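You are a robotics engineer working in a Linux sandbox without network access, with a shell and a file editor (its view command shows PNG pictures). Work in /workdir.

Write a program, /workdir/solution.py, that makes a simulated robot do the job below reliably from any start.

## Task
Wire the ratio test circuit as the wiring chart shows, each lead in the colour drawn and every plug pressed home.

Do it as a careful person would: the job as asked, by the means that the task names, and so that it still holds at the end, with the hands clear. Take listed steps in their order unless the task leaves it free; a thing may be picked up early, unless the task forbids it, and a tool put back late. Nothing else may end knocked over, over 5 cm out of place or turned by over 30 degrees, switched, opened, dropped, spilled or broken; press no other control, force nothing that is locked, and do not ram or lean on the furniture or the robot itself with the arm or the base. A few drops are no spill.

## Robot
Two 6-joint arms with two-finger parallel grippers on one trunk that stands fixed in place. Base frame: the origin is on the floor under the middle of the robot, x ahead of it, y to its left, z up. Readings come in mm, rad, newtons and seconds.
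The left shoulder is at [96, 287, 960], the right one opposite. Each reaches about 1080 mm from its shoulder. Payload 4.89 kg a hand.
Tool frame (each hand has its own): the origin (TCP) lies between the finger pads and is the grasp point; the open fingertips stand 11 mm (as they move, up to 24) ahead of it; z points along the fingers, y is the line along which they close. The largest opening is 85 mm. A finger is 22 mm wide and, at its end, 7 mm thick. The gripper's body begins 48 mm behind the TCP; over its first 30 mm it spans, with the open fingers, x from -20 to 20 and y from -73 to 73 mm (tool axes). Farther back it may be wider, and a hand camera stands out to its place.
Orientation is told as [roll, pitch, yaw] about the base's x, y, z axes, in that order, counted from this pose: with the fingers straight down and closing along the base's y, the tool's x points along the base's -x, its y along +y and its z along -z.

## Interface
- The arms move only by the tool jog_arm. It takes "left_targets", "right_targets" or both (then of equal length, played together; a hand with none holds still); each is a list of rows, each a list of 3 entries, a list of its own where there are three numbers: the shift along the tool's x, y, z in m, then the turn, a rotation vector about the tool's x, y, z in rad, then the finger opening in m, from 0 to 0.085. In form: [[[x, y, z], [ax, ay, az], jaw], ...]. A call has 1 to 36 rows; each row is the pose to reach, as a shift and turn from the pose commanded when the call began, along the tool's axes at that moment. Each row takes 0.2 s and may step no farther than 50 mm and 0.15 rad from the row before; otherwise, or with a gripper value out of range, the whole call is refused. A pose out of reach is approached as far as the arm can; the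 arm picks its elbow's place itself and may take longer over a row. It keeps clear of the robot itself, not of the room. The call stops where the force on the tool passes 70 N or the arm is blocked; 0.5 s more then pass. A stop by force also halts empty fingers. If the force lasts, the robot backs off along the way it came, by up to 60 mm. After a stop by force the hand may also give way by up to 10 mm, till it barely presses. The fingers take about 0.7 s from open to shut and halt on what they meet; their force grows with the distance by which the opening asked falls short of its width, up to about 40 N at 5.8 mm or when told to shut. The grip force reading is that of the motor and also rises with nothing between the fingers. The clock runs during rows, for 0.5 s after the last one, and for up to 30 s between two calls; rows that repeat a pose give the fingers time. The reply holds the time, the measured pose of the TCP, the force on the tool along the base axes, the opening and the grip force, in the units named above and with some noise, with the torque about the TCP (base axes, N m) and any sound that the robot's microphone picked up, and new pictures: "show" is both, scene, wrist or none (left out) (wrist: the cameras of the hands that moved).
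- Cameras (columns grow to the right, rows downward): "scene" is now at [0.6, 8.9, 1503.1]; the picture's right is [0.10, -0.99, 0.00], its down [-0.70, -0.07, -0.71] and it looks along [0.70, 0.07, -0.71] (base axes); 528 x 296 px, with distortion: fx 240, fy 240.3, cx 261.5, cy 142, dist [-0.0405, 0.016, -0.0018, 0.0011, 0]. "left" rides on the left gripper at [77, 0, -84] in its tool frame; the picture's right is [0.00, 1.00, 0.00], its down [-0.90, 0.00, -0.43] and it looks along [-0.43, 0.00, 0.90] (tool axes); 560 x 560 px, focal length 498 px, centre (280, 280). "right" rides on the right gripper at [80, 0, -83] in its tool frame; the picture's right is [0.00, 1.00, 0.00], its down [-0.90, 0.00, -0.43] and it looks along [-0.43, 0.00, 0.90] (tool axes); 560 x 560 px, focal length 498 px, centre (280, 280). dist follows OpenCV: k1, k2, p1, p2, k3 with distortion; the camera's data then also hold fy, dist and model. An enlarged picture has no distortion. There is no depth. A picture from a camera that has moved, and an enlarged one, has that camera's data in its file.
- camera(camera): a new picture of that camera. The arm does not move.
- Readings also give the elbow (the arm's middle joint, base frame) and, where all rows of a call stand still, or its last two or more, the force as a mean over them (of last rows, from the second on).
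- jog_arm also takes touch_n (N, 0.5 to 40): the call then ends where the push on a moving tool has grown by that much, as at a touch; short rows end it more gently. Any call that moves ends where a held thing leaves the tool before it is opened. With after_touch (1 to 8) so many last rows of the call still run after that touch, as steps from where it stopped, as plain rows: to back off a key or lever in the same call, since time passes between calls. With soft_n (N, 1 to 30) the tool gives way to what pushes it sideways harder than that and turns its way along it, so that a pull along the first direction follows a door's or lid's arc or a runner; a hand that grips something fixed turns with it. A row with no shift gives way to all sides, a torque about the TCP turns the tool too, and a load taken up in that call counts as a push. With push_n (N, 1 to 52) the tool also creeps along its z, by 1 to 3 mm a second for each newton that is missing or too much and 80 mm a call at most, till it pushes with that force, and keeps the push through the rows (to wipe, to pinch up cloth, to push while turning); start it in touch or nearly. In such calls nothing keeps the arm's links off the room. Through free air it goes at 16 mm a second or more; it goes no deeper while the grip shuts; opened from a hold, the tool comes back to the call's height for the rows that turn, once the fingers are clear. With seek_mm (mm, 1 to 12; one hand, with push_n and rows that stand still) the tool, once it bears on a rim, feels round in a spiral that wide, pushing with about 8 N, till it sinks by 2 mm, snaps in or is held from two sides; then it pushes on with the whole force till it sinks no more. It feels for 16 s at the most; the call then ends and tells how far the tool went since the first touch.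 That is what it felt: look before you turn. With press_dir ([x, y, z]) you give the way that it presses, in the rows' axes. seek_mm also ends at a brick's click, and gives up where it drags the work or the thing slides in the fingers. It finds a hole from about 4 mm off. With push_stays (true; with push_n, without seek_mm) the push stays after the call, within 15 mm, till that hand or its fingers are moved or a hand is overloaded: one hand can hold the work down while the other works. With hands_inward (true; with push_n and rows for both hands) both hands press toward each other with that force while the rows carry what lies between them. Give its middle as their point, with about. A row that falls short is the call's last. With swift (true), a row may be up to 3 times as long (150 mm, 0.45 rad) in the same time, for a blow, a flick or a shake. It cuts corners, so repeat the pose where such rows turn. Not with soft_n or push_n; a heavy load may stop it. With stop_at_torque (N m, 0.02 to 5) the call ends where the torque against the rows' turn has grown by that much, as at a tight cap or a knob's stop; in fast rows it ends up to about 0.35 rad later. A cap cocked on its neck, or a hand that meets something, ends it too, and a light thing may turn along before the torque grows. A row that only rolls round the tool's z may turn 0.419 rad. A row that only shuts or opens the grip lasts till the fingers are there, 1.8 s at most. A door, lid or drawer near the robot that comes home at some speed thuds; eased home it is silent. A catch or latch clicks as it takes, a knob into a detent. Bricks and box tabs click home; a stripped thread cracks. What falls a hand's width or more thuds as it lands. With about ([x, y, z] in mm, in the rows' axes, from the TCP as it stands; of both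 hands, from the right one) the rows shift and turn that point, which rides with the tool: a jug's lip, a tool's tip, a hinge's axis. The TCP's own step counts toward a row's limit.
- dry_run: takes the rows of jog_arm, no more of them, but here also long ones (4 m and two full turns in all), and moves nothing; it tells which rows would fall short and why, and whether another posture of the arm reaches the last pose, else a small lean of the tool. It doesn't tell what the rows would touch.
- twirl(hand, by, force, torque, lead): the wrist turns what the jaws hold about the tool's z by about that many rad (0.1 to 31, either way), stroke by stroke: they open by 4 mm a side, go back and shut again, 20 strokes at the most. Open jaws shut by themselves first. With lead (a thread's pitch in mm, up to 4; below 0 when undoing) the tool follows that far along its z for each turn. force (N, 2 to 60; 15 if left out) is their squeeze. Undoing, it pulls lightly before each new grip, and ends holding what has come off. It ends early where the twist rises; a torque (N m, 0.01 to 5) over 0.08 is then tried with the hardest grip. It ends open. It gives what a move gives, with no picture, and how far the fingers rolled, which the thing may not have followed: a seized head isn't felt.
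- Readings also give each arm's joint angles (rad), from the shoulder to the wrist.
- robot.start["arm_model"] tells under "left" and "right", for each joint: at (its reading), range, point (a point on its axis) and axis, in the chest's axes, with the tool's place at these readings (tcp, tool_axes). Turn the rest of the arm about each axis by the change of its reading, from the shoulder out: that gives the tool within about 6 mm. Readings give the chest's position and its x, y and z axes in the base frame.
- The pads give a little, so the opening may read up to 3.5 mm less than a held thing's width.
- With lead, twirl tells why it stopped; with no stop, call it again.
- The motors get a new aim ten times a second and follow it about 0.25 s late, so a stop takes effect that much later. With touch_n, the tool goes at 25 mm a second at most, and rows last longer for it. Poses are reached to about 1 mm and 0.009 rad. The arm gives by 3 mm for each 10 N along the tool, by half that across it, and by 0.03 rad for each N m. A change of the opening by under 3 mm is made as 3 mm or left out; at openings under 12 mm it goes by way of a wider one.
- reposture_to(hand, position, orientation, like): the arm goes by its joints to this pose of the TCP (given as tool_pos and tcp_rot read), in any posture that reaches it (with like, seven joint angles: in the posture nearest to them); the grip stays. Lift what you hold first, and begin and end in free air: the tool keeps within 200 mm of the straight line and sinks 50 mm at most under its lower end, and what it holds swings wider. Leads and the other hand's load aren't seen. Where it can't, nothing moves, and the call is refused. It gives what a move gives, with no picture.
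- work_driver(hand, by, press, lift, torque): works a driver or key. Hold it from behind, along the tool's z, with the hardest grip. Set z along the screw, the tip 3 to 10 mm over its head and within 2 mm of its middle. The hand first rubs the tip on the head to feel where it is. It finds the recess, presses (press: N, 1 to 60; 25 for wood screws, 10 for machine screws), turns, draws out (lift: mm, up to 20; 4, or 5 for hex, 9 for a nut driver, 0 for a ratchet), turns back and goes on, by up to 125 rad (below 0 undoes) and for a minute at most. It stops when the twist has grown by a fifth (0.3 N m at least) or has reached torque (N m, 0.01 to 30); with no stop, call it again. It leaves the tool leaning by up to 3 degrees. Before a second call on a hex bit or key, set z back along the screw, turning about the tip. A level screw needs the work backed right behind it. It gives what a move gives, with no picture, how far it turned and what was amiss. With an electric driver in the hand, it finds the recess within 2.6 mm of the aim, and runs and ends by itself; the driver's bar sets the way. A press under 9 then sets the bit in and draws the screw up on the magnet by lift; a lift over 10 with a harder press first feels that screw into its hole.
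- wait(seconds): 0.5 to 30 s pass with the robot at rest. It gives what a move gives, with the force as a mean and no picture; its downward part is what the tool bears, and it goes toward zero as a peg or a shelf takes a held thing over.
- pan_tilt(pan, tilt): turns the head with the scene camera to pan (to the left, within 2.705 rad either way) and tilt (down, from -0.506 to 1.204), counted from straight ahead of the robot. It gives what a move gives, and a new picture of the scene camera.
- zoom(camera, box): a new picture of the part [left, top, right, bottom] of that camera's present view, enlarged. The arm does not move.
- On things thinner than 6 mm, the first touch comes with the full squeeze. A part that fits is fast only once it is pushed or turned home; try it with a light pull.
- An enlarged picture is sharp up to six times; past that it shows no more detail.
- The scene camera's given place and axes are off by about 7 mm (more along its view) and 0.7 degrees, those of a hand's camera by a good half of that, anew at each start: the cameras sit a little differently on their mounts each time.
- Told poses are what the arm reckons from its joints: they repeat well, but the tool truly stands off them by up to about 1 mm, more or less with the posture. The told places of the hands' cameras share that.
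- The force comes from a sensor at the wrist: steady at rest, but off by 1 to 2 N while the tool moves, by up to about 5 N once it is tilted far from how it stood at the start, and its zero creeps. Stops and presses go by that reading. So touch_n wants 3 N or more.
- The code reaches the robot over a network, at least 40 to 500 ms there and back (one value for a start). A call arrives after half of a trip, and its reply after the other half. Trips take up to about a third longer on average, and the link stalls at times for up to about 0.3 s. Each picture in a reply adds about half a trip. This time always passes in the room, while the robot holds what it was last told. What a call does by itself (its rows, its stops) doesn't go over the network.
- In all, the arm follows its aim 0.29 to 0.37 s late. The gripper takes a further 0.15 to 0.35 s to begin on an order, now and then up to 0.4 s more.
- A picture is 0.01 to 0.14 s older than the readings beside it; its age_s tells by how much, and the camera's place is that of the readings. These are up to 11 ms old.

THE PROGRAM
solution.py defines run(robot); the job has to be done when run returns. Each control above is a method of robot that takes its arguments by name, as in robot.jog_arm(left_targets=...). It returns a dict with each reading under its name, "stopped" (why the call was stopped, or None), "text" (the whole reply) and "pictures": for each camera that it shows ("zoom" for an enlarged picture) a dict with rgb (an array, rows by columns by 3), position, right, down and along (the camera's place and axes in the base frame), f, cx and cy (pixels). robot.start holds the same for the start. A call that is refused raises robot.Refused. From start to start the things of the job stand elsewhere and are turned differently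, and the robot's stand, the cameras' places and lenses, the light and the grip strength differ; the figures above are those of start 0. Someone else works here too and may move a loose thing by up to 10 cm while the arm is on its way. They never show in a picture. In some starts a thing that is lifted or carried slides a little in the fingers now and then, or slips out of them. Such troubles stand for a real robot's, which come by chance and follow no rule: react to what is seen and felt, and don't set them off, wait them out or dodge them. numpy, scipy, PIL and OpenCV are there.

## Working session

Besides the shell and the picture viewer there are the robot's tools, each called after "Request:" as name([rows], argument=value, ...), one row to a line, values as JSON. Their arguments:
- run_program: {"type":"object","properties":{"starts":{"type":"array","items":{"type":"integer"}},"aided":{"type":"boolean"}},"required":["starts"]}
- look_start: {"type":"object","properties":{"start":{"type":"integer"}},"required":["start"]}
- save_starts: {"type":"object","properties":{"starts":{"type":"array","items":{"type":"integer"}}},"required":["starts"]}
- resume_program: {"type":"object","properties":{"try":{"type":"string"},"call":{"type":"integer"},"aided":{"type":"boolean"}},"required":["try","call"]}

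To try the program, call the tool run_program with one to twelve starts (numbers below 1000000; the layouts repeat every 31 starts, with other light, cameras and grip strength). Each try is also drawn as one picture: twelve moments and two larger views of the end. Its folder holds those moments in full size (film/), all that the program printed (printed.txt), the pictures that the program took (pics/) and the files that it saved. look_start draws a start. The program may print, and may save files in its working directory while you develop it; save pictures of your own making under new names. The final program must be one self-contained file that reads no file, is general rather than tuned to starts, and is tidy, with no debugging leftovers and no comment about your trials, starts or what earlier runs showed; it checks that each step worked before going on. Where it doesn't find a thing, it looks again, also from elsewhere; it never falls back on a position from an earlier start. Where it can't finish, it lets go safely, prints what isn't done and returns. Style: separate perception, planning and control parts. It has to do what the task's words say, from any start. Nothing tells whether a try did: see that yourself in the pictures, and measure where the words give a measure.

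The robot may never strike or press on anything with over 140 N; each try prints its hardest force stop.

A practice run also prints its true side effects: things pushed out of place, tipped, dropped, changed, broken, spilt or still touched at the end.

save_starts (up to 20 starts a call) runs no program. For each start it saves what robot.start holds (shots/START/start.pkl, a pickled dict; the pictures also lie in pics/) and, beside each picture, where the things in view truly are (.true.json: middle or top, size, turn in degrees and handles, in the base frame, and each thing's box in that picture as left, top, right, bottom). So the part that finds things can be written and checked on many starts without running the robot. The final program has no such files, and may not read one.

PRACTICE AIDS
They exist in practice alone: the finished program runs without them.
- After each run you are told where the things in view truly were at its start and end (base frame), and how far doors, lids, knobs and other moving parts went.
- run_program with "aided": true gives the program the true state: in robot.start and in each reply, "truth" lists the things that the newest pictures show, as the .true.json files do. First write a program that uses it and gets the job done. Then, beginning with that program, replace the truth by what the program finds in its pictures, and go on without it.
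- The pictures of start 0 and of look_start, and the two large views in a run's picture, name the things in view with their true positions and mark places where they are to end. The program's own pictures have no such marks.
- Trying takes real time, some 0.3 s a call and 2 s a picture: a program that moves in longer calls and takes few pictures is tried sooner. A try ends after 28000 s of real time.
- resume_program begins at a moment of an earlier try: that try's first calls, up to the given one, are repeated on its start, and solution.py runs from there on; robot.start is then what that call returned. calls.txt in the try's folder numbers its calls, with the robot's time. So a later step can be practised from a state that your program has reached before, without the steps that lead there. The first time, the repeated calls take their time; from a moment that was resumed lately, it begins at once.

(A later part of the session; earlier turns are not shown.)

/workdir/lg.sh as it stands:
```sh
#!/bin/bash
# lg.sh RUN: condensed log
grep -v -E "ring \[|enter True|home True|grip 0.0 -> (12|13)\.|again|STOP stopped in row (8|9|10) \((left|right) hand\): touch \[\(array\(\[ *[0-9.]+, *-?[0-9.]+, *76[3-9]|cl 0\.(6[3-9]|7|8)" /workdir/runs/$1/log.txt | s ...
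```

```bash
cd /workdir; cat src/50_arm.py src/60_job.py; 
```

```text
# ======================================================================================
# Control: the arms
# ======================================================================================

class Arms:
    """Moves the hands to poses in the base frame and keeps the latest readings."""
    OPEN = 85.0
    MAX_ROWS = 36

    def __init__(self, robot):
        self.robot = robot
        self.readings = dict(robot.start)
        self.aim = {hand: self.pose(hand) for hand in HANDS}
        self.jaw = {hand: min(self.opening(hand), self.OPEN) for hand in HANDS}
        self.mount = {hand: np.zeros(6) for hand in HANDS}
        self.heard = ""

    def pose(self, hand):
        axes = Rotation.from_euler("xyz", self.readings[hand + "_tcp_rot"]).as_matrix() @ TOOL_DOWN
        pose = Pose.from_axes(self.readings[hand + "_tool_pos"], axes)
        pose.yaw = reachable_yaw(hand, pose)
        return pose

    def force(self, hand):
        return np.array(self.readings[hand + "_contact_force"], float)

    def opening(self, hand):
        return float(self.readings[hand + "_opening"])

    def holds(self, hand):
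        return self.jaw[hand] == 0.0 and self.opening(hand) > 1.0

    def _rows(self, hand, path, step):
        """Rows through the poses of a path, as shifts and turns from the present aim."""
        start = last = self.aim[hand]
        rows = []
        for pose in path:
            a = np.r_[last.pos, last.yaw, last.tilt, last.roll]
            b = np.r_[pose.pos, reachable_yaw(hand, pose), pose.tilt, pose.roll]
            n = max(1, math.ceil(np.linalg.norm((b - a)[:3]) / step),
                    math.ceil(np.linalg.norm((b - a)[3:]) / 0.135))
            for k in range(1, n + 1):
                v = a + (b - a) * k / n
                last = Pose(v[:3], *v[3:])
                rows.append(last)
        return rows or [start]

    def _targets(self, hand, poses):
        start = self.aim[hand]
        return [[((pose.pos - start.pos) @ start.axes / 1000).tolist(),
                 Rotation.from_matrix(start.axes.T @ pose.axes).as_rotvec().tolist(),
                 self.jaw[hand] / 1000] for pose in poses]

    def move_both(self, paths, step=45.0, hold=0, loaded=False, **options):
        """Plays a path for each hand given. Returns why it was stopped, or None.
        Unless the tool is loaded, the known aim is drawn toward the measured pose."""
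        rows = {hand: self._rows(hand, path, step) for hand, path in paths.items()}
        count = max(map(len, rows.values())) + hold
        rows = {hand: r + r[-1:] * (count - len(r)) for hand, r in rows.items()}
        self.heard = ""
        for first in range(0, count, self.MAX_ROWS):
            part = {hand: r[first:first + self.MAX_ROWS] for hand, r in rows.items()}
            targets = {hand + "_targets": self._targets(hand, poses) for hand, poses in part.items()}
            reply = self.robot.jog_arm(**targets, **options)
            self.readings.update(reply)
            self.heard += " ".join(line for line in reply["text"].splitlines() if line.startswith("heard"))
            for hand, poses in part.items():
                self.aim[hand] = self._blend(poses[-1], self.pose(hand), reply["stopped"], loaded)
            if reply["stopped"]:
                return reply["stopped"]
        return None

    @staticmethod
    def _blend(aim, measured, stopped, loaded):
        gap = measured.pos - aim.pos
        turns = wrap(np.array([measured.yaw - aim.yaw, measured.tilt - aim.tilt, measured.roll - aim.roll]))
        if stopped:
            share = 1.0
        elif loaded:
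            share = 0.0
        else:
            share = 1.0 if np.linalg.norm(gap) > 2.0 or np.abs(turns).max() > 0.015 else 0.3
        return Pose(aim.pos + share * gap, *(np.array([aim.yaw, aim.tilt, aim.roll]) + share * turns))

    def move(self, hand, *path, jaw=None, **options):
        if jaw is not None:
            self.jaw[hand] = jaw
        return self.move_both({hand: path}, **options)

    def grip(self, hand, jaw, loaded=True):
        """Moves the fingers alone and gives the opening that they reach."""
        self.move(hand, self.aim[hand], jaw=jaw, hold=1, loaded=loaded)
        return self.opening(hand)

    def view(self, hand, box=None):
        """A picture of a hand's camera, or of a part of its view."""
        if box is None:
            picture = self.robot.camera(camera=hand)["pictures"][hand]
        else:
            picture = self.robot.zoom(camera=hand, box=[int(v) for v in box])["pictures"]["zoom"]
        return View(picture, self.mount[hand])


# ======================================================================================
# Control: finding the instruments and looking at the bench
# ======================================================================================

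CAMERA_PLACE = np.array([78.0, 0.0, -84.0])     # in the tool frame, roughly


class Trouble(Exception):
    """A step went wrong in a way that the job cannot go on from."""


def looking_at(target, distance, yaw, tilt, lean=20 * DEG):
    """The pose that has the camera this far from a target, which lies lean off the tool's axis."""
    way = np.array([-math.sin(lean), 0.0, math.cos(lean)])
    return Pose(target, yaw, tilt).placing(CAMERA_PLACE + distance * way, target)


class Lookout:
    """Carries the cameras about, and knows the instruments as each hand has measured them."""
    # Ahead, aside from the middle, half the hands' distance, height and tilt.
    SEARCH = ((500, 0, 220, 1050, 25), (520, 0, 330, 1050, 25), (450, 0, 200, 1150, 25), (560, 0, 150, 1080, 35),
              (480, 280, 220, 1080, 25), (480, -280, 220, 1080, 25), (400, 0, 260, 1200, 15), (600, 0, 260, 1120, 25))
    # Distance from the sockets, yaw and tilt.
    CALIBRATION = ((270, -25, 25), (230, 20, 35), (300, 0, 5), (230, -20, 35), (260, 25, 20), (230, -5, 15))
    VIEWPOINTS = ((-70, 60, 0), (50, -60, -60), (-40, -110, 0), (30, 110, -60))

    def __init__(self, arms):
        self.arms = arms
        self.instruments = None
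        self.seen_by = {}

    @property
    def bench(self):
        return bench_height(self.instruments)

    @property
    def middle(self):
        return all_sockets(self.instruments).mean(0)

    def parked(self, hand):
        return Pose([450.0, SIDE[hand] * max(450.0, SIDE[hand] * self.middle[1] + 350.0), 1100.0])

    def park(self):
        self.arms.move_both({hand: [self.parked(hand)] for hand in HANDS})

    def bring(self, hand, pose):
        """Moves one hand to a pose in free air, and the other out of its way."""
        other = other_hand(hand)
        self.arms.move_both({hand: [within_reach(hand, pose)], other: [self.parked(other)]})

    def find_instruments(self):
        """Searches with both hands' cameras, beginning where the head is looking."""
        head = self.arms.robot.start["pictures"]["scene"]
        middle = head["position"][1] + 1000.0 * head["along"][1]
        points = []
        for x, aside, half, z, tilt in self.SEARCH:
            poses = {hand: Pose([x, middle + aside + half * SIDE[hand], z], 0.0, tilt * DEG) for hand in HANDS}
            self.arms.move_both({hand: [within_reach(hand, pose)] for hand, pose in poses.items()})
            latest = [rough_sockets(self.arms.view(hand)) for hand in HANDS]
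            points += latest
            for chosen in (latest, points):
                self.instruments = group_sockets(np.vstack(chosen))
                if tuple(i.count for i in self.instruments) == SOCKET_COUNTS:
                    return
        raise Trouble("the instruments' sockets were not found")

    def read_chart(self):
        """Reads the chart, which stands behind the instruments, through enlarged pictures of the head camera."""
        robot = self.arms.robot
        self.park()
        head = robot.camera(camera="scene")["pictures"]["scene"]
        for side, up, half in ((20, 290, 280), (20, 300, 210), (140, 300, 230), (-100, 300, 230), (20, 200, 260),
                               (20, 400, 260), (260, 290, 280), (-220, 290, 280)):
            target = self.middle + (130, side, up)
            if half != 280:
                way = target - head["position"]
                head = robot.pan_tilt(pan=math.atan2(way[1], way[0]),
                                      tilt=math.atan2(-way[2], math.hypot(*way[:2])))["pictures"]["scene"]
            view = View(head)
            corners = view.project(target + box_corners((0, 0), (-half, half), (-0.65 * half, 0.65 * half)))
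            size = np.array(view.rgb.shape[1::-1])
            box = np.r_[np.clip(corners.min(0), 0, size - 20), np.clip(corners.max(0), 20, size)]
            wires = read_chart(robot.zoom(camera="scene", box=box.astype(int).tolist())["pictures"]["zoom"]["rgb"])
            if wires:
                return wires
        raise Trouble("the wiring chart could not be read")

    def socket_views(self, hand, farther):
        """Pictures from several sides of the sockets that a hand reaches."""
        sockets = all_sockets(self.instruments)[::int(SIDE[hand])]
        sockets = sockets[:max(6, sum(reaches(hand, seating_pose(place, 0.0)) for place in sockets))]
        right, left = sorted(sockets[[0, -1]], key=lambda place: place[1])
        shares = np.linspace(0.08, 0.92, max(len(self.CALIBRATION), round((left - right)[1] / 70)))
        views = []
        for share, (distance, yaw, tilt) in zip(shares, itertools.cycle(self.CALIBRATION)):
            self.bring(hand, looking_at(right + share * (left - right), distance + farther, yaw * DEG, tilt * DEG))
            views.append(self.arms.view(hand))
        return views

    def calibrate(self):
        """Places the sockets and the hands' cameras."""
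        views = {hand: [] for hand in HANDS}
        counts = {}
        for farther in (0.0, 40.0):
            errors = []
            for hand in HANDS:
                views[hand] += self.socket_views(hand, farther)
                self.arms.mount[hand], self.seen_by[hand], error, seen = calibrate(
                    views[hand], self.instruments, np.zeros(6))
                counts[hand] = [part.sum() * (np.mean(part > 1) > 0.6) for part in
                                np.split(seen, np.cumsum(SOCKET_COUNTS)[:-1])]
                errors.append(error)
            if max(errors) < 0.6 and np.maximum(*counts.values()).min() > 0:
                break
        else:
            raise Trouble("the sockets could not be measured")
        self.instruments = [self.seen_by[max(HANDS, key=lambda hand: counts[hand][k])][k]
                            for k in range(len(SOCKET_COUNTS))]
        for hand in HANDS:
            self.seen_by[hand] = [own if count else shared for own, shared, count in
                                  zip(self.seen_by[hand], self.instruments, counts[hand])]

    def socket(self, hand, index):
        """A socket's place for that hand, and the way that a plug goes in."""
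        yaws = np.repeat([i.yaw for i in self.instruments], SOCKET_COUNTS)
        return all_sockets(self.seen_by[hand])[index], yaws[index]

    def bench_view(self, hand):
        view = self.arms.view(hand)
        tip = self.arms.pose(hand).to_base([11.0, 0.0, finger_length(self.arms.opening(hand))])
        return BenchView(view, self.seen_by[hand], int(view.project(tip)[1]) - 8)

    def survey(self, shift=(0, 0, 0)):
        """Both hands' pictures of the whole bench."""
        self.arms.jaw.update({hand: Arms.OPEN for hand in HANDS})
        self.arms.move_both({hand: [within_reach(hand, Pose(self.middle + shift + (-250, 220 * SIDE[hand], 450)))]
                             for hand in HANDS})
        return [self.bench_view(hand) for hand in HANDS]

    def close_up(self, hand, place, opening):
        """A picture from straight above a place on the bench."""
        self.arms.jaw[hand] = opening
        self.bring(hand, looking_at(np.r_[place[:2], self.bench], 285.0, 0.0, -12 * DEG, 12 * DEG))
        return self.bench_view(hand)
```

```bash
cd /workdir; cat src/70_work.py; cat exp/rec.py exp/wrap.py
```

```text
# ======================================================================================
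# Control: taking, moving and seating plugs, and the job as a whole
# ======================================================================================

class Setback(Exception):
    """A step did not work; the bench is looked over again."""


def rest_of(path, start, here):
    """The poses of a path that lie ahead of a hand that stopped on it."""
    gaps = []
    for a, b in zip([start] + path, path):
        way = b.pos - a.pos
        share = np.clip((here.pos - a.pos) @ way / max(way @ way, 1e-6), 0, 1)
        gaps.append(np.linalg.norm(a.pos + share * way - here.pos))
    return path[int(np.argmin(gaps)):]


class Worker:
    """Carries out the planner's steps with one hand at a time."""
    CARRY = 68.0                    # this high over the bench, fingertips pass over seated plugs
    CLEAR = 175.0                   # this high, the TCP may move anywhere
    STANDOFF = 20.0                 # of the pin from the panel, for the last look
    MOST_PULL = 8.0
    MOST_PUSH = 50.0
    HAND_BOX = (145, 275, 415, 545)
    ON_EDGE = (16.8, 18.9)          # the opening on a plug that its cord has rolled on to an edge
    WIDTHS = {"body": ((11.5, 15.2), ON_EDGE), "end": ((1.5, 15.2), ON_EDGE), "cord": ((1.2, 5.5),)}

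    def __init__(self, arms, lookout, layout, planner):
        self.arms, self.lookout, self.layout, self.planner = arms, lookout, layout, planner

    def at_height(self, pose, height):
        return pose.shifted(UP * (self.lookout.bench + height - pose.pos[2]))

    def has_room(self, pose, opening):
        return clear_of(pose.to_base(hand_points(opening)), self.planner.instruments, self.layout.seated)

    def perform(self, step):
        step.lead.tries += 1
        planned = step.grasp
        try:
            if step.plug.socket is not None:
                self.press_again(step)
            else:
                self.look_again(step)
                action = self.rake if step.grasp.part == "rake" else self.shift if step.socket is None else self.seat
                action(step)
        except Setback as setback:
            print(f"{step.plug.colour} plug: {setback}")
        if step.plug.socket is None:
            self.planner.attempts.append([(grasp.part, grasp.place) for grasp in (planned, step.grasp)])
        self.let_go(step.hand)

    def look_again(self, step):
        """Checks the step's grasp on a close picture, and corrects it."""
        grasp, old = step.grasp, step.plug
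        view = self.lookout.close_up(step.hand, grasp.place, grasp.opening)
        if grasp.part in ("cord", "rake"):
            found = view.cord_near(old.colour, grasp.place, grasp.course)
            if not found:
                raise Setback("its cord does not lie where it seemed to")
            planner = self.planner.grasps(view, step.lead, old)
            better = (planner.for_cord if grasp.part == "cord" else planner.for_raking)(step.hand, *found, grasp.arc)
        else:
            found = self.layout.found_again(old, view)
            if not found:
                raise Setback("it is no longer there")
            old.place, old.yaw = found.place, found.yaw
            planner = self.planner.grasps(view, step.lead, old)
            better = (planner.for_shifting if step.socket is None else planner.for_seating)(step.hand)
        if not better:
            raise Setback("there is no room for the fingers")
        step.grasp = better

    def come_down(self, hand, grasp):
        """Comes down from above, gently at the end. For a cord, the fingertips feel for the bench."""
        arms, pose = self.arms, grasp.pose
        away = np.array([-10.0, 0.0, 0.0]) * (self.planner.gap(pose.pos) < 80)
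        stopped = arms.move(hand, self.at_height(pose.shifted(away), self.CLEAR), pose.shifted(away + UP * 50),
                            jaw=grasp.opening, hold=1)
        stopped = stopped or arms.move(hand, pose.shifted(UP * 18), step=12, touch_n=6, hold=1)
        if stopped:
            raise Setback("something is in the hand's way")
        if grasp.part in ("cord", "rake"):
            arms.move(hand, pose.shifted(UP * 5), pose.shifted(UP * -2.5), step=2.5, touch_n=3, loaded=True)
            arms.move(hand, arms.pose(hand).shifted(UP * 0.4), hold=1, loaded=True)
        else:
            arms.move(hand, pose, step=4, touch_n=5, hold=1, loaded=True)
        if arms.pose(hand).pos[2] > pose.pos[2] + 2.5:
            raise Setback("the fingers did not get down beside it")

    def close_on(self, hand, grasp):
        self.come_down(hand, grasp)
        width = self.arms.grip(hand, 0.0)
        if not any(least < width < most for least, most in self.WIDTHS[grasp.part]):
            self.arms.grip(hand, grasp.opening)
            raise Setback(f"the fingers shut to {width:.1f} mm")

    def rake(self, step):
        """Draws a lead over the bench with the shut fingertips, and eases off it."""
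        arms, hand, way = self.arms, step.hand, unit(step.shift)
        self.come_down(hand, step.grasp)
        start = arms.aim[hand].shifted(UP * 0.6)
        stopped = arms.move(hand, start, start.shifted(step.shift + 6 * way), step=6, touch_n=6)
        arms.move(hand, arms.aim[hand].shifted(UP * 2 - min(6.0, (arms.aim[hand].pos - start.pos) @ way) * way), step=4)
        if stopped:
            raise Setback("it is caught on something")

    def take(self, hand, grasp):
        self.close_on(hand, grasp)
        pose = self.arms.aim[hand].shifted(UP * (8 if grasp.part == "cord" else 3))
        out = pose.shifted(grasp.slide)
        self.carry(hand, pose, out, out.shifted(UP * 15), self.lifted(out))

    def lifted(self, pose):
        """At the carrying height, and far enough from the panels to turn."""
        pose = self.at_height(pose, self.CARRY + finger_length(13.0))
        return pose.shifted((-max(0.0, 70 - self.planner.gap(pose.pos)), 0, 0))

    def carry(self, hand, *path, hold=0):
        """Moves what the hand holds, gently enough to notice a cord that catches; one may come free again."""
        arms, path = self.arms, list(path)
        for _ in range(3):
            start = arms.aim[hand]
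            stopped = arms.move(hand, *path, step=14.0, touch_n=self.MOST_PULL, hold=hold)
            if not arms.holds(hand):
                raise Setback("it slipped out")
            if not stopped:
                return
            path = rest_of(path, start, arms.aim[hand])
        raise Setback("it is caught on something")

    def shift(self, step):
        self.take(step.hand, step.grasp)
        self.lay_down(step)

    def lay_down(self, step):
        end = moved_pose(step.grasp, step.shift, step.twist)
        self.carry(step.hand, self.at_height(end, self.CARRY + finger_length(13.0)), end.shifted(UP * 18))
        self.set_down(step.hand, end.shifted(UP * 1.5))

    def set_down(self, hand, pose):
        """Lowers what the hand holds to a pose, or till it rests on something, and lets go of it."""
        arms = self.arms
        if arms.move(hand, pose, step=4, touch_n=4):
            arms.move(hand, pose, step=4, touch_n=4)
        arms.grip(hand, max(arms.opening(hand) + 7.0, 22.0 if self.has_room(arms.aim[hand], 22.0) else 0.0))

    def put_back(self, step, start):
        """Takes a plug that did not go into its socket back the way it came, and lays it on a free place."""
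        self.carry(step.hand, self.lifted(self.arms.aim[step.hand]), start)
        spot = self.planner.shifting(step.lead, step.plug, step.hand, step.grasp,
                                     step.plug.point(np.array([0.0, -2 * TAIL_END])))
        if spot is not None:
            self.lay_down(spot)

    def let_go(self, hand):
        """Sets down whatever the hand still holds, opens it and takes it up out of the way."""
        arms = self.arms
        if arms.holds(hand):
            pose = arms.pose(hand)
            low = pose_over(pose.pos, pose.yaw, pose.tilt, pose.roll, 13.0, self.lookout.bench + HIGH_TIPS)
            self.set_down(hand, pose.shifted(UP * min(0.0, low.pos[2] - pose.pos[2])))
        if arms.jaw[hand] == 0.0:
            arms.grip(hand, 12.0)
        if arms.aim[hand].pos[2] < self.lookout.bench + self.CLEAR:
            self.withdraw(hand)

    def withdraw(self, hand):
        """Lifts the open hand. Where a lead hangs on it, it eases off, opens wider and wriggles."""
        arms, low = self.arms, self.arms.aim[hand]
        away = np.array([-1.0, 0.0, 0.0]) * (self.planner.gap(low.pos) < 80)
        top = self.at_height(low.shifted(25 * away), self.CLEAR)
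        stopped = arms.move(hand, low.shifted(UP * 20 + 2 * away), top, step=25, touch_n=self.MOST_PULL)
        for opening, twist in ((45.0, 0), (Arms.OPEN, 0), (Arms.OPEN, 35), (Arms.OPEN, -35), (30.0, 70), (30.0, -70)):
            if not stopped:
                return
            here = arms.aim[hand].pos
            eased = Pose(here - UP * np.clip(here[2] - low.pos[2] - 10, 0, 15), low.yaw + twist * DEG, low.tilt)
            if reaches(hand, eased) and self.has_room(eased, opening):
                arms.move(hand, eased, jaw=opening, hold=3, touch_n=self.MOST_PULL)
            stopped = arms.move(hand, Pose(top.pos, arms.aim[hand].yaw, low.tilt), step=25, touch_n=self.MOST_PULL)

    def seat(self, step):
        self.take(step.hand, step.grasp)
        hold = Hold((step.plug.place - step.grasp.pose.pos) @ step.grasp.pose.axes * (1, 0, 1), PLUG_TILT)
        aim = Insertion(*self.lookout.socket(step.hand, step.socket), hold)
        start, over = self.arms.aim[step.hand], UP * (self.CARRY + BODY_HALF - SOCKET_HEIGHT)
        try:
            self.carry(step.hand, aim.pose(-45).shifted(over), aim.pose(-self.STANDOFF).shifted(over),
                       aim.pose(-self.STANDOFF), hold=2)
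            self.insert(step, aim)
        except Setback as setback:
            if self.arms.holds(step.hand):
                print(f"{step.plug.colour} plug: {setback}")
                self.put_back(step, start)
                raise Setback("it is laid down again")
            raise
        self.release_seated(step.hand)
        step.plug.place, step.plug.yaw, step.plug.socket = self.planner.sockets[step.socket], aim.yaw, step.socket
        step.lead.wire = next(wire for wire in self.layout.wires if step.socket in wire.sockets)
        step.lead.tries = 0
        self.planner.attempts.clear()
        print(f"{step.plug.colour} plug: seated in socket {step.socket + 1}")

    def insert(self, step, aim):
        """Sights the pin on the socket, enters it and presses the plug home; tries again on a miss."""
        arms, hand = self.arms, step.hand
        for attempt in range(4):
            self.sight(step, aim)
            rest_force = arms.force(hand)
            if attempt % 2:
                self.comb(hand, aim)
            if self.enter(hand, aim, feel=attempt >= 2) and self.press_home(hand, aim, rest_force):
                return
            arms.move(hand, aim.pose(-self.STANDOFF), step=4, hold=2)
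            if not arms.holds(hand):
                raise Setback("it slipped out")
        raise Setback("it did not go into its socket")

    def sight(self, step, aim):
        """Measures how the plug sits in the fingers and where the socket is, in one picture."""
        view = self.arms.view(step.hand, self.HAND_BOX)
        pose = self.arms.pose(step.hand)
        aim.hold = hold = fit_hold(view, pose, aim.hold, self.arms.opening(step.hand) > self.ON_EDGE[0])
        if hold.clarity < 0.53 or not shows_colour(view, pose, hold, step.plug.colour):
            raise Setback("it can't be made out between the fingers")
        if not (2 * DEG < hold.tilt < 28 * DEG and hold.place[2] < 30.5
                and clear_of(aim.pose(PIN_LENGTH).to_base(hand_points(13.0)), self.planner.instruments, [], 0.5)):
            raise Setback("it sits badly in the fingers")
        ring = find_ring(view, aim.place, aim.yaw)
        if ring is not None:
            aim.place = ring

    def comb(self, hand, aim):
        """Brings the pin down close along the panel, which takes a cord away that hangs before the socket."""
        self.arms.move(hand, aim.pose(-self.STANDOFF).shifted(UP * 20), aim.pose(-3).shifted(UP * 20),
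                       aim.pose(-3).shifted(UP * -6), step=5, touch_n=self.MOST_PULL)

    def enter(self, hand, aim, feel):
        """Brings the pin into the socket's mouth, by sight or else by feel; tells whether it went in."""
        arms = self.arms
        if arms.move(hand, aim.pose(-3), step=5, hold=2, touch_n=self.MOST_PULL):
            return False
        if feel:
            arms.move(hand, aim.pose(0), step=1.5, loaded=True)
            arms.move(hand, arms.aim[hand], hold=5, push_n=12, seek_mm=4,
                      press_dir=(heading(aim.yaw) @ arms.aim[hand].axes).tolist())
        else:
            arms.move(hand, aim.pose(5), step=2, hold=2, loaded=True)
        return aim.depth(arms.pose(hand)) > 2.2

    def press_home(self, hand, aim, rest_force):
        """Pushes on, a few newtons more at a time, until the plug has snapped in."""
        arms, snapped = self.arms, "snap" in self.arms.heard
        start, way = arms.aim[hand], heading(aim.yaw)
        for depth in np.arange(PIN_LENGTH + 2, PIN_LENGTH + 22, 2.0):
            stopped = arms.move(hand, start.shifted((depth - aim.depth(start)) * way), step=2.5, hold=2, loaded=True)
            snapped = snapped or "snap" in arms.heard
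            push = (rest_force - arms.force(hand)) @ way
            if stopped or push > self.MOST_PUSH or (snapped and push > 14):
                break
        return snapped

    def release_seated(self, hand):
        """Takes the push off before the fingers open."""
        self.arms.move(hand, self.arms.pose(hand), step=4, hold=1)
        self.arms.grip(hand, max(23.0, self.arms.opening(hand) + 6.0))

    def press_again(self, step):
        """Presses a plug home that has come part way out of its socket."""
        hand, plug = step.hand, step.plug
        aim = Insertion(*self.lookout.socket(hand, plug.socket))
        step.grasp.pose = aim.pose(PIN_LENGTH - plug.proud)
        self.lookout.bring(hand, self.at_height(step.grasp.pose, 2 * self.CLEAR))
        self.close_on(hand, step.grasp)
        self.press_home(hand, aim, self.arms.force(hand))
        self.release_seated(hand)
        plug.picture, plug.proud = None, 0.0
        print(f"{plug.colour} plug: pressed home again in socket {plug.socket + 1}")


def wire_up(lookout, layout, planner, worker):
    """Looks over the bench and does one step, again and again, till all is wired or nothing helps."""
    elsewhere = itertools.cycle(Lookout.VIEWPOINTS)
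    for _ in range(120):
        views = lookout.survey()
        layout.update(views)
        if layout.wired:
            return
        if not layout.all_found or planner.stuck:
            layout.update(views + lookout.survey(next(elsewhere)), doubtful=planner.stuck > 1)
        step = planner.next_step()
        if step:
            worker.perform(step)
        elif planner.stuck > len(Lookout.VIEWPOINTS):
            return
        planner.stuck = 0 if step else planner.stuck + 1


def run(robot):
    arms = Arms(robot)
    lookout = Lookout(arms)
    try:
        lookout.find_instruments()
        layout = Layout(lookout.read_chart())
        lookout.calibrate()
    except (Trouble, robot.Refused) as trouble:
        print(f"Nothing is wired: {trouble}.")
        return
    planner = Planner(layout, lookout.instruments)
    worker = Worker(arms, lookout, layout, planner)
    try:
        wire_up(lookout, layout, planner, worker)
    except Exception as error:      # whatever it is, the hands still have to let go
        print(f"The work was broken off: {error!r}")
    for hand in HANDS:
        worker.let_go(hand)
    lookout.park()
    home = [plug.socket for plug in layout.seated if not plug.proud]
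    for wire in layout.wires:
        for socket in wire.sockets:
            if socket not in home:
                print(f"Not done: socket {socket + 1} from the left has no {wire.colour} plug pressed home.")

import pickle as _pk, time as _time, traceback as _tb
class _Rec:
    """dev only: logs calls and replies (without pixels)"""
    def __init__(s, robot):
        s.r=robot; s.start=robot.start; s.Refused=robot.Refused; s.log=[('start',{},s._strip(robot.start))]; s.t=0; s.n=0
    def _strip(s,r):
        d={k:v for k,v in r.items() if k!='pictures'}
        d['pictures']={k:{a:b for a,b in v.items() if a!='rgb'} for k,v in (r.get('pictures') or {}).items()}
        return d
    def __getattr__(s,name):
        f=getattr(s.r,name)
        def g(**kw):
            s.n+=1
            try: r=f(**kw)
            except s.Refused as e:
                s.log.append((name,kw,{'refused':str(e)})); print('REFUSED',name,e); raise
            s.log.append((name,kw,s._strip(r))); s.t=r.get('t',s.t)
            if s.n%20==0: s.save()
            return r
        return g
    def save(s): _pk.dump(s.log,open('rec.pkl','wb'))

import builtins as _bi
_run=run
def _desc(st):
    if st is None: return 'None'
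    g=st.grasp
    return f'{st.plug.colour}@{st.plug.middle[:2].round()} {st.hand} '+(f'sock {st.socket}' if st.socket is not None else f'shift {st.shift[:2].round()} tw {st.twist/DEG:.0f}')+f' cost {st.cost:.1f} [{g.part} c{g.cost:.1f} x{st.plug.local(g.place)[0]:.0f} arc{g.arc:.0f} o{g.opening:.0f} t{g.pose.tilt/DEG:.0f} r{g.pose.roll/DEG:.0f} y{g.pose.yaw/DEG:.0f} z{g.pose.pos[2]-740:.0f} sl{np.linalg.norm(g.slide):.0f}]'
def run(robot):
    np.set_printoptions(precision=1,suppress=True,linewidth=200)
    rec=_Rec(robot); log=open('log.txt','w'); states=[]; said=[]
    def npic(): return sum(len(r.get('pictures',{})) for n,k,r in rec.log[1:])
    def L(*a): log.write(f'[{rec.n} t{rec.t:.0f} p{npic()}] '+' '.join(map(str,a))+'\n'); log.flush()
    def P(*a):
        L('>>',*a)
        if 'seated in' not in a[0]: said.append(' '.join(map(str,a)))
    G=globals(); G['print']=P
    def hook(owner,name,after):
        f=owner[name] if isinstance(owner,dict) else getattr(owner,name)
        def g(*a,**k):
            t=_time.process_time(); r=f(*a,**k); after(r,_time.process_time()-t,*a); return r
        if isinstance(owner,dict): owner[name]=g
        else: setattr(owner,name,g)
    def cal(r,dt,s):
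        _pk.dump(dict(mount=s.arms.mount,seen={h:[(i.centre,i.yaw,i.count) for i in s.seen_by[h]] for h in HANDS},ins=[(i.centre,i.yaw,i.count) for i in s.instruments]),open('cal.pkl','wb'))
    def nxt(st,dt,s):
        lay=s.layout
        L('STEP',len(states),_desc(st),f'{dt:.1f}s','try',st and st.lead.tries,'n',len(lay.seated),len(lay.plugs),{k[:3]:round(v) for k,v in lay.certainty.items() if v<80})
        states.append(dict(nv=len(lay.views),n=rec.n,pic=npic(),leads=[(l.colour,[(p.place.copy(),p.yaw,p.score,p.socket) for p in l.plugs],l.wire and l.wire.sockets) for l in lay.leads],
            lengths=dict(lay.lengths),certainty=dict(lay.certainty),failures=list(s.attempts),tries=[l.tries for l in lay.leads],depth=s.depth,
            step=st and dict(place=st.grasp.place,pose=(st.grasp.pose.pos,st.grasp.pose.yaw,st.grasp.pose.tilt,st.grasp.pose.roll),opening=st.grasp.opening,shift=st.shift,socket=st.socket,hand=st.hand,desc=_desc(st))))
        _pk.dump(states,open('states.pkl','wb'))
    hook(Lookout,'calibrate',cal); hook(Planner,'next_step',nxt)
    hook(Worker,'look_again',lambda r,dt,s,st: L('   again',_desc(st)))
    hook(Arms,'grip',lambda r,dt,s,h,j: L('   grip',j,'->',r) if j==0 else None)
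    hook(G,'fit_hold',lambda r,dt,v,p,e,oe: L('   hold',r.place,f'tilt {r.tilt/DEG:.1f} cl {r.clarity:.2f} exp',e.place))
    hook(G,'find_ring',lambda r,dt,v,p,y: L('   ring',None if r is None else r-p))
    hook(Worker,'enter',lambda r,dt,s,h,*a: L('   enter',r,s.arms.force(h)))
    hook(Worker,'press_home',lambda r,dt,s,h,aim,f: L('   home',r,s.arms.force(h),f'{aim.depth(s.arms.pose(h)):.1f}'))
    hook(Arms,'move_both',lambda r,dt,s,paths: L('   STOP',r.replace('the force on the tool changed by as much as was asked','touch').split(';')[0],[(s.pose(h).pos,s.force(h),s.opening(h)) for h in paths]) if r else None)
    try: _run(rec)
    except BaseException:
        L(_tb.format_exc()); said.append(_tb.format_exc()[-300:])
    finally:
        rec.save(); L('END')
    _bi.print(len(states),'steps',len(said),'remarks;',said[-2:])
```

```bash
cd /workdir; ./lg.sh 016_start45 | head -150; ls runs/016_start45 | head -30
```

```text
[80 p42] STEP 0 yellow@[789. 154.] left sock 12 cost 0.3 [body c0.0 x-18 o24 t10 y69 z28] 0.3s try 0 n 0 16 {'blu': 3}
[95 p44] >> yellow IN 13
[102 p48] STEP 1 red@[785. 514.] left sock 0 cost 0.5 [body c0.0 x-18 o24 t10 y-72 z28] 0.2s try 0 n 0 15 {'yel': 46, 'blu': 72}
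[117 p50] >> red IN 1
[124 p54] STEP 2 red@[776. 641.] left sock 4 cost 0.0 [body c0.0 x-18 o24 t10 y-78 z28] 0.1s try 0 n 1 15 {'yel': 46}
[139 p56] >> red IN 5
[146 p60] STEP 3 yellow@[753. 175.] left sock 12 cost 3.5 [body c3.5 x-18 o24 t10 y57 z31] 1.5s try 0 n 2 15 {'yel': 44, 'blu': 25}
[154 p61] STOP row 14 (left hand): touch [(([806.5, 139.8, 812.1]), ([0.1, 0.9, 0.2]), 12.8)]
[155 p61] STOP row 3 (left hand): touch [(([806.7, 139.6, 811.9]), ([-0.6, 1. , 1.3]), 12.8)]
[156 p61] STOP row 2 (left hand): touch [(([806.7, 139.5, 811.8]), ([0.1, 1. , 1.5]), 12.8)]
[156 p61] >> yellow plug: it is caught on something
[167 p65] STEP 4 yellow@[781. 173.] left sock 12 cost 0.0 [body c0.0 x-18 o24 t10 y40 z28] 1.3s try 1 n 2 15 {'yel': 47, 'blu': 24}
[175 p66] STOP row 12 (left hand): touch [(([806.8, 139.4, 809.6]), ([-0.7, 0.7, 1.1]), 12.8)]
[176 p66] STOP row 2 (left hand): touch [(([806.5, 139.4, 809.1]), ([-0.2, 0.8, 0.7]), 12.8)]
[177 p66] STOP row 2 (left hand): touch [(([806.4, 139.5, 808.7]), ([-0.3, 1.2, 1.3]), 12.8)]
[177 p66] >> yellow plug: it is caught on something
[188 p70] STEP 5 yellow@[798. 190.] left sock 12 cost 0.0 [body c0.0 x-18 o24 t10 y40 z28] 1.4s try 2 n 2 15 {'yel': 38, 'blu': 39}
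[196 p71] STOP row 12 (left hand): touch [(([806.9, 139.5, 809.7]), ([-0.3, 0.7, 1.2]), 13.2)]
[197 p71] STOP row 2 (left hand): touch [(([806.5, 139.5, 808.8]), ([-0.3, 0.8, 1.3]), 12.8)]
[198 p71] STOP row 2 (left hand): touch [(([806.7, 139.4, 808.7]), ([-0.5, 0.9, 1.2]), 12.8)]
[198 p71] >> yellow plug: it is caught on something
[209 p75] STEP 6 yellow@[789. 171.] left sock 12 cost 2.5 [body c2.5 x-18 o24 t10 y33 z28] 1.5s try 3 n 2 15 {'yel': 43, 'blu': 46}
[217 p76] STOP row 11 (left hand): touch [(([807. , 139.3, 809.7]), ([-0.1, 0.5, 1.2]), 13.2)]
[218 p76] STOP row 2 (left hand): touch [(([806.8, 139.3, 808.8]), ([-0.3, 0.4, 1. ]), 12.8)]
[219 p76] STOP row 3 (left hand): touch [(([807.1, 139.1, 808.7]), ([-0.4, 0.6, 0.9]), 12.8)]
[219 p76] >> yellow plug: it is caught on something
[230 p80] STEP 7 yellow@[785. 194.] left sock 12 cost 0.0 [body c0.0 x-18 o24 t10 y33 z28] 1.2s try 4 n 2 15 {'yel': 42, 'blu': 42}
[238 p81] STOP row 11 (left hand): touch [(([806.2, 139.8, 810. ]), ([-0.5, 0.7, 1.1]), 12.8)]
[239 p81] STOP row 2 (left hand): touch [(([806.1, 139.7, 808.9]), ([0. , 0.6, 0.5]), 12.8)]
[240 p81] STOP row 3 (left hand): touch [(([806.3, 139.6, 808.4]), ([-0.2, 0.4, 0.9]), 12.8)]
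[240 p81] >> yellow plug: it is caught on something
[251 p85] STEP 8 yellow@[788. 175.] left sock 12 cost 3.0 [body c3.0 x-16 o20 t10 y24 z28] 1.2s try 5 n 2 15 {'yel': 43, 'blu': 25}
[259 p86] STOP row 10 (left hand): touch [(([806.8, 139.5, 809.4]), ([-0.6, 0.6, 0.4]), 12.8)]
[260 p86] STOP row 3 (left hand): touch [(([806.9, 139.3, 808.7]), ([0. , 0.7, 1.5]), 12.8)]
[261 p86] STOP row 2 (left hand): touch [(([807.1, 139.3, 808.4]), ([0. , 0.4, 0.9]), 12.8)]
[261 p86] >> yellow plug: it is caught on something
[272 p90] STEP 9 yellow@[806. 198.] left sock 12 cost 0.0 [body c0.0 x-18 o24 t10 y24 z28] 1.5s try 6 n 2 15 {'yel': 31}
[280 p91] STOP row 11 (left hand): touch [(([806.7, 139.6, 808.3]), ([-1.2, 0.7, 1.3]), 12.8)]
[281 p91] STOP row 3 (left hand): touch [(([807. , 139.3, 808.3]), ([-0.5, 1. , 1.4]), 12.8)]
[282 p91] STOP row 3 (left hand): touch [(([807. , 139.4, 807.8]), ([-0.6, 0.9, 0.8]), 12.8)]
[282 p91] >> yellow plug: it is caught on something
[293 p95] STEP 10 yellow@[793. 183.] left sock 12 cost 8.7 [body c8.7 x-21 o24 t10 y15 z28] 1.9s try 7 n 2 15 {'yel': 43}
[301 p96] STOP row 9 (left hand): touch [(([806.8, 139.3, 810. ]), ([-0.9, 1. , 1.8]), 12.8)]
[302 p96] STOP row 2 (left hand): touch [(([806.6, 139.4, 809.4]), ([-0.3, 1.1, 0.7]), 12.8)]
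[303 p96] STOP row 2 (left hand): touch [(([806.9, 139.2, 808.9]), ([-0.2, 1.1, 0.7]), 12.8)]
[303 p96] >> yellow plug: it is caught on something
[314 p100] STEP 11 yellow@[792. 211.] left sock 12 cost 0.7 [body c0.7 x-21 o24 t10 y24 z28] 1.2s try 8 n 2 15 {'yel': 21, 'blu': 25}
[322 p101] STOP row 11 (left hand): touch [(([803.2, 139.5, 808.8]), ([-0.3, 0.7, 0.5]), 13.2)]
[323 p101] STOP row 3 (left hand): touch [(([803.2, 139.3, 807.5]), ([-0.2, 1. , 0.6]), 13.2)]
[324 p101] STOP row 3 (left hand): touch [(([803.5, 139.1, 807.4]), ([-0.2, 1. , 1.1]), 13.2)]
[324 p101] >> yellow plug: it is caught on something
[335 p105] STEP 12 blue@[704. 566.] left shift [ 28. -28.] tw 0 cost 11.8 [body c2.8 x-9 o18 t0 r-10 y-82 z28] 3.0s try 0 n 2 15 {'yel': 33, 'blu': 24}
[352 p110] STEP 13 blue@[733. 538.] left sock 1 cost 0.2 [body c0.0 x-18 o24 t10 y-87 z28] 1.5s try 1 n 2 15 {'yel': 38}
[368 p112] >> blue IN 2
[375 p116] STEP 14 blue@[689. 578.] left sock 5 cost 1.2 [body c0.0 x-18 o24 t10 y-87 z28] 0.1s try 0 n 3 15 {'yel': 41}
[390 p118] >> blue IN 6
[397 p122] STEP 15 yellow@[793. 188.] left sock 12 cost 0.0 [body c0.0 x-18 o24 t10 y20 z28] 0.2s try 9 n 4 15 {'yel': 40}
[405 p123] STOP row 10 (left hand): touch [(([806.4, 139.4, 808.4]), ([0. , 0.8, 0.6]), 12.8)]
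[406 p123] STOP row 3 (left hand): touch [(([806.5, 139.3, 808.1]), ([-0.3, 1. , 1.8]), 12.8)]
[407 p123] STOP row 3 (left hand): touch [(([806.6, 139.2, 808. ]), ([-0.6, 0.9, 1.4]), 12.8)]
[407 p123] >> yellow plug: it is caught on something
[418 p127] STEP 16 yellow@[814. 207.] left sock 12 cost 0.0 [body c0.0 x-18 o24 t10 y21 z28] 0.3s try 10 n 4 15 {'yel': 19}
[427 p129] hold [-19.5 0.2 19.2] tilt 9.2 cl 0.56 exp [-17.7 0. 23.6]
[427 p129] ring None
[428 p129] STOP row 4 (left hand): touch [(([811.5, 139.4, 803.9]), ([-0.8, 0.8, 1.1]), 12.8)]
[428 p129] enter False [-0.8 0.8 1.1]
[430 p130] ring None
[431 p130] STOP row 10 (left hand): touch [(([821.6, 139.2, 810.4]), ([-0.6, 0.7, 1.4]), 12.8)]
[432 p130] STOP row 3 (left hand): touch [(([821.6, 139. , 810.2]), ([-0.5, -0.1, 1.8]), 12.8)]
[432 p130] enter False [-0.5 -0.1 1.8]
[434 p131] >> yellow plug: it sits badly in the fingers
[445 p135] STEP 17 yellow@[807. 183.] left sock 12 cost 0.0 [body c0.0 x-18 o24 t10 y18 z28] 2.3s try 11 n 4 15 {'yel': 30}
[453 p136] STOP row 10 (left hand): touch [(([807. , 139.2, 810.7]), ([-0.4, 1. , 1.7]), 12.8)]
[454 p136] STOP row 2 (left hand): touch [(([806.8, 139.2, 810.3]), ([-0.4, 0.8, 0.8]), 12.8)]
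[455 p136] STOP row 2 (left hand): touch [(([806.6, 139.4, 809.4]), ([0.2, 1. , 0.3]), 12.8)]
[455 p136] >> yellow plug: it is caught on something
[466 p140] STEP 18 blue@[809. 259.] left shift [-22. 12.] tw 0 cost 12.0 [body c2.7 x-9 o18 t0 r10 y-117 z28] 2.1s try 0 n 4 15 {'yel': 24}
[483 p145] STEP 19 blue@[787. 269.] left sock 6 cost 9.3 [body c2.0 x-18 o20 t10 r6 y-122 z30] 0.2s try 1 n 4 15 {'yel': 20}
[498 p147] >> blue IN 7
[505 p151] STEP 20 blue@[811. 332.] left sock 2 cost 3.5 [body c3.5 x-18 o19 t10 r12 y-86 z31] 0.1s try 0 n 5 15 {'yel': 19}
[521 p153] >> blue IN 3
[528 p157] STEP 21 red@[666. 159.] left shift [ 92. -92.] tw 0 cost 19.1 [cord c1.9 x-128 arc90 o16 t4 y-80 z26] 1.9s try 0 n 6 15 {'yel': 19}
[533 p158] STOP row 9 (left hand): touch [(([683.7, 49. , 766.2]), ([0.3, 0.3, 0.9]), 16.4)]
[535 p158] grip 0.0 -> 2.7
[546 p162] STEP 22 red@[674. 89.] left sock 9 cost 1.1 [body c0.0 x-18 o24 t10 y110 z28] 0.1s try 1 n 6 15 {'yel': 64}
[562 p164] >> red IN 10
[569 p168] STEP 23 red@[797. 119.] left sock 13 cost 4.7 [body c4.7 x-18 o24 t10 y-3 z31] 0.1s try 0 n 7 15 {'yel': 27}
[578 p170] >> red plug: it sits badly in the fingers
[589 p174] STEP 24 red@[790. 67.] left sock 13 cost 0.0 [body c0.0 x-18 o24 t10 y-28 z28] 0.0s try 1 n 7 15 {'yel': 20}
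[604 p176] >> red IN 14
[611 p180] STEP 25 red@[836. 107.] left shift [-22. -13.] tw 0 cost 13.4 [cord c0.9 x-59 arc20 o16 t4 y-18 z26] 0.7s try 0 n 7 14 {'yel': 16}
[618 p181] grip 0.0 -> 2.1
[619 p181] STOP row 3 (left hand): touch [(([785.5, 108.9, 775.6]), ([ 3.1, 0.1, -1. ]), 2.1)]
[620 p181] STOP row 2 (left hand): touch [(([783.4, 108.9, 775.6]), ([ 1.5, 0.5, -0.5]), 2.1)]
[621 p181] STOP row 2 (left hand): touch [(([779.7, 108.6, 774. ]), ([-4.5, 1.3, -0.5]), 2.1)]
[621 p181] >> red plug: it is caught on something
[630 p185] STEP 26 green@[617. 242.] left sock 8 cost 0.6 [body c0.0 x-18 o24 t10 y106 z28] 0.5s try 0 n 7 14 {'yel': 19}
[645 p187] >> green IN 9
[652 p191] STEP 27 green@[695. 255.] left sock 15 cost 0.0 [body c0.0 x-18 o24 t10 y99 z28] 0.0s try 0 n 8 14 {'yel': 10}
[660 p192] STOP row 9 (left hand): touch [(([727.3, 153.2, 835.2]), ([0.6, 0.1, 0. ]), 12.8)]
[661 p192] STOP row 2 (left hand): touch [(([731.9, 142.8, 835.1]), ([ 0.9, 2.3, -0.6]), 12.8)]
[662 p192] STOP row 2 (left hand): touch [(([734.4, 136.7, 834.9]), ([ 1.6, 2.5, -0.4]), 12.8)]
[662 p192] >> green plug: it is caught on something
[673 p196] STEP 28 green@[694. 260.] left sock 15 cost 10.9 [body c10.9 x-18 o24 t10 y114 z31] 1.8s try 1 n 8 14 {'yel': 15}
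[688 p198] >> green IN 16
[695 p202] STEP 29 red@[845. 104.] left sock 13 cost 1.7 [body c1.7 x-21 o20 t10 y0 z28] 0.1s try 1 n 8 15 {}
[702 p203] STOP row 4 (left hand): touch [(([835.8, 99.6, 772.6]), ([-0.3, 3.9, 1.8]), 12.4)]
[703 p203] STOP row 3 (left hand): touch [(([835.9, 99.6, 772.7]), ([-1.1, 1.3, 0.4]), 12.4)]
[704 p203] STOP row 4 (left hand): touch [(([836. , 99.6, 772.8]), ([-3.3, 6.3, 0.5]), 12.4)]
[704 p203] >> red plug: it is caught on something
[713 p207] STEP 30 green@[848. -14.] left shift [-55. 0.] tw 0 cost 17.6 [cord c2.7 x-81 arc70 o16 t12 y-66 z27] 1.3s try 0 n 8 14 {}
[720 p208] grip 0.0 -> 2.3
[721 p208] STOP row 8 (left hand): touch [(([788.5, 50.7, 827.4]), ([ 0.8, -4.7, -3.4]), 2.3)]
[723 p208] STOP row 2 (left hand): touch [(([778.5, 48.8, 827.8]), ([ 4. , -7.5, -5.7]), 2.3)]
[724 p208] STOP row 2 (left hand): touch [(([774.2, 47. , 826.4]), ([ 4. , -6.9, -5.3]), 2.3)]
[725 p208] STOP row 2 (left hand): touch [(([770.3, 44.8, 825.1]), ([ 4.1, -6. , -4.9]), 2.3)]
[725 p208] >> green plug: it is caught on something
[734 p212] STEP 31 green@[847. -11.] left shift [-70. 0.] tw 0 cost 15.8 [cord c1.4 x-101 arc80 o16 t4 y-54 z26] 1.9s try 1 n 8 13 {'yel': 27}
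[736 p213] >> green plug: its cord does not lie where it seemed to
[742 p217] STEP 32 green@[848. -17.] left shift [-48. 27.] tw 0 cost 17.4 [cord c0.7 x-234 arc220 o16 t4 y-12 z26] 2.0s try 2 n 8 13 {'yel': 18}
[749 p218] grip 0.0 -> 3.1
[751 p218] STOP row 3 (left hand): touch [(([662.3, 151.2, 833.5]), ([ 3. , -3.6, -0.9]), 3.1)]
[752 p218] STOP row 2 (left hand): touch [(([659.2, 152.2, 834. ]), ([ 6.1, -6.5, -1.4]), 3.1)]
[753 p218] STOP row 2 (left hand): touch [(([658. , 152.2, 833.8]), ([ 7.6, -7.5, -1.5]), 3.1)]
[753 p218] >> green plug: it is caught on something
[754 p218] STOP row 15 (left hand): touch [(([658.9, 153.3, 787. ]), ([ 5.4, -5.9, 0.6]), 3.1)]
[755 p218] STOP row 5 (left hand): touch [(([659.2, 151.2, 775.6]), ([ 4.8, -4.5, 1. ]), 3.1)]
[763 p222] STEP 33 red@[844. 102.] left sock 13 cost 9.7 [body c9.7 x-21 o20 t10 y2 z28] 0.9s try 2 n 8 14 {'yel': 39}
[770 p223] STOP row 4 (left hand): touch [(([834.2, 98.6, 769.2]), ([-1.7, 4.8, 1.3]), 12.8)]
[771 p223] STOP row 3 (left hand): touch [(([834.2, 98.7, 769.2]), ([-1.4, 1.5, 0. ]), 12.8)]
[772 p223] STOP row 3 (left hand): touch [(([834.1, 98.6, 769.4]), ([-0.8, 1.5, 0. ]), 12.8)]
[772 p223] >> red plug: it is caught on something
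[781 p227] STEP 34 green@[842. -7.] left shift [-55. 0.] tw 0 cost 15.7 [rake c2.1 x-82 arc50 o0 t14 y0 z27] 1.8s try 3 n 8 13 {'yel': 16}
[783 p228] >> green plug: its cord does not lie where it seemed to
[790 p232] STEP 35 green@[843. -11.] left shift [-70. 0.] tw 0 cost 14.5 [rake c1.8 x-64 arc30 o0 t14 y0 z27] 1.7s try 4 n 8 12 {'yel': 38}
[806 p237] STEP 36 green@[854. -39.] left shift [-82. 22.] tw 0 cost 15.3 [cord c1.7 x-108 arc70 o16 t4 y-64 z26] 2.0s try 5 n 8 12 {'yel': 35}
[808 p238] >> green plug: its cord does not lie where it seemed to
[814 p242] STEP 37 red@[845. 102.] left shift [-24. -6.] tw 0 cost 15.3 [cord c0.9 x-58 arc20 o16 t4 y-22 z26] 1.0s try 3 n 8 14 {'yel': 13}
[821 p243] grip 0.0 -> 2.3
[822 p243] STOP row 4 (left hand): touch [(([799.1, 100.4, 775.8]), ([ 0.8, 1.1, -4.3]), 2.3)]
[823 p243] STOP row 3 (left hand): touch [(([799.1, 100.6, 776.9]), ([ 0.2, 0.9, -4.5]), 2.3)]
[824 p243] STOP row 2 (left hand): touch [(([799.4, 99.6, 778.7]), ([ 0. , 2.6, -6.5]), 2.3)]
[824 p243] >> red plug: it is caught on something
[833 p247] STEP 38 green@[854. -34.] left shift [-85. 0.] tw 0 cost 14.1 [cord c1.0 x-79 arc40 o16 t4 y-30 z26] 2.0s try 6 n 8 13 {'yel': 10}
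[835 p248] >> green plug: its cord does not lie where it seemed to
[841 p252] STEP 39 green@[854. -38.] left shift [-42. 74.] tw 0 cost 20.9 [cord c2.0 x-259 arc290 o16 t4 y66 z26] 1.9s try 7 n 8 12 {'yel': 37}
[848 p253] grip 0.0 -> 3.1
[850 p253] STOP row 7 (left hand): touch [(([655.5, 233.8, 834.3]), ([ 3. , -4.3, -0.5]), 3.1)]
[851 p253] STOP row 2 (left hand): touch [(([654. , 235.5, 833.8]), ([ 4.7, -7.1, -0.7]), 3.1)]
[852 p253] STOP row 2 (left hand): touch [(([653.3, 236.8, 833.3]), ([ 5.4, -9. , -1.6]), 3.1)]
cal.pkl
calls.txt
film
film.png
log.txt
pics
printed.txt
rec.pkl
solution.py
states.pkl
```

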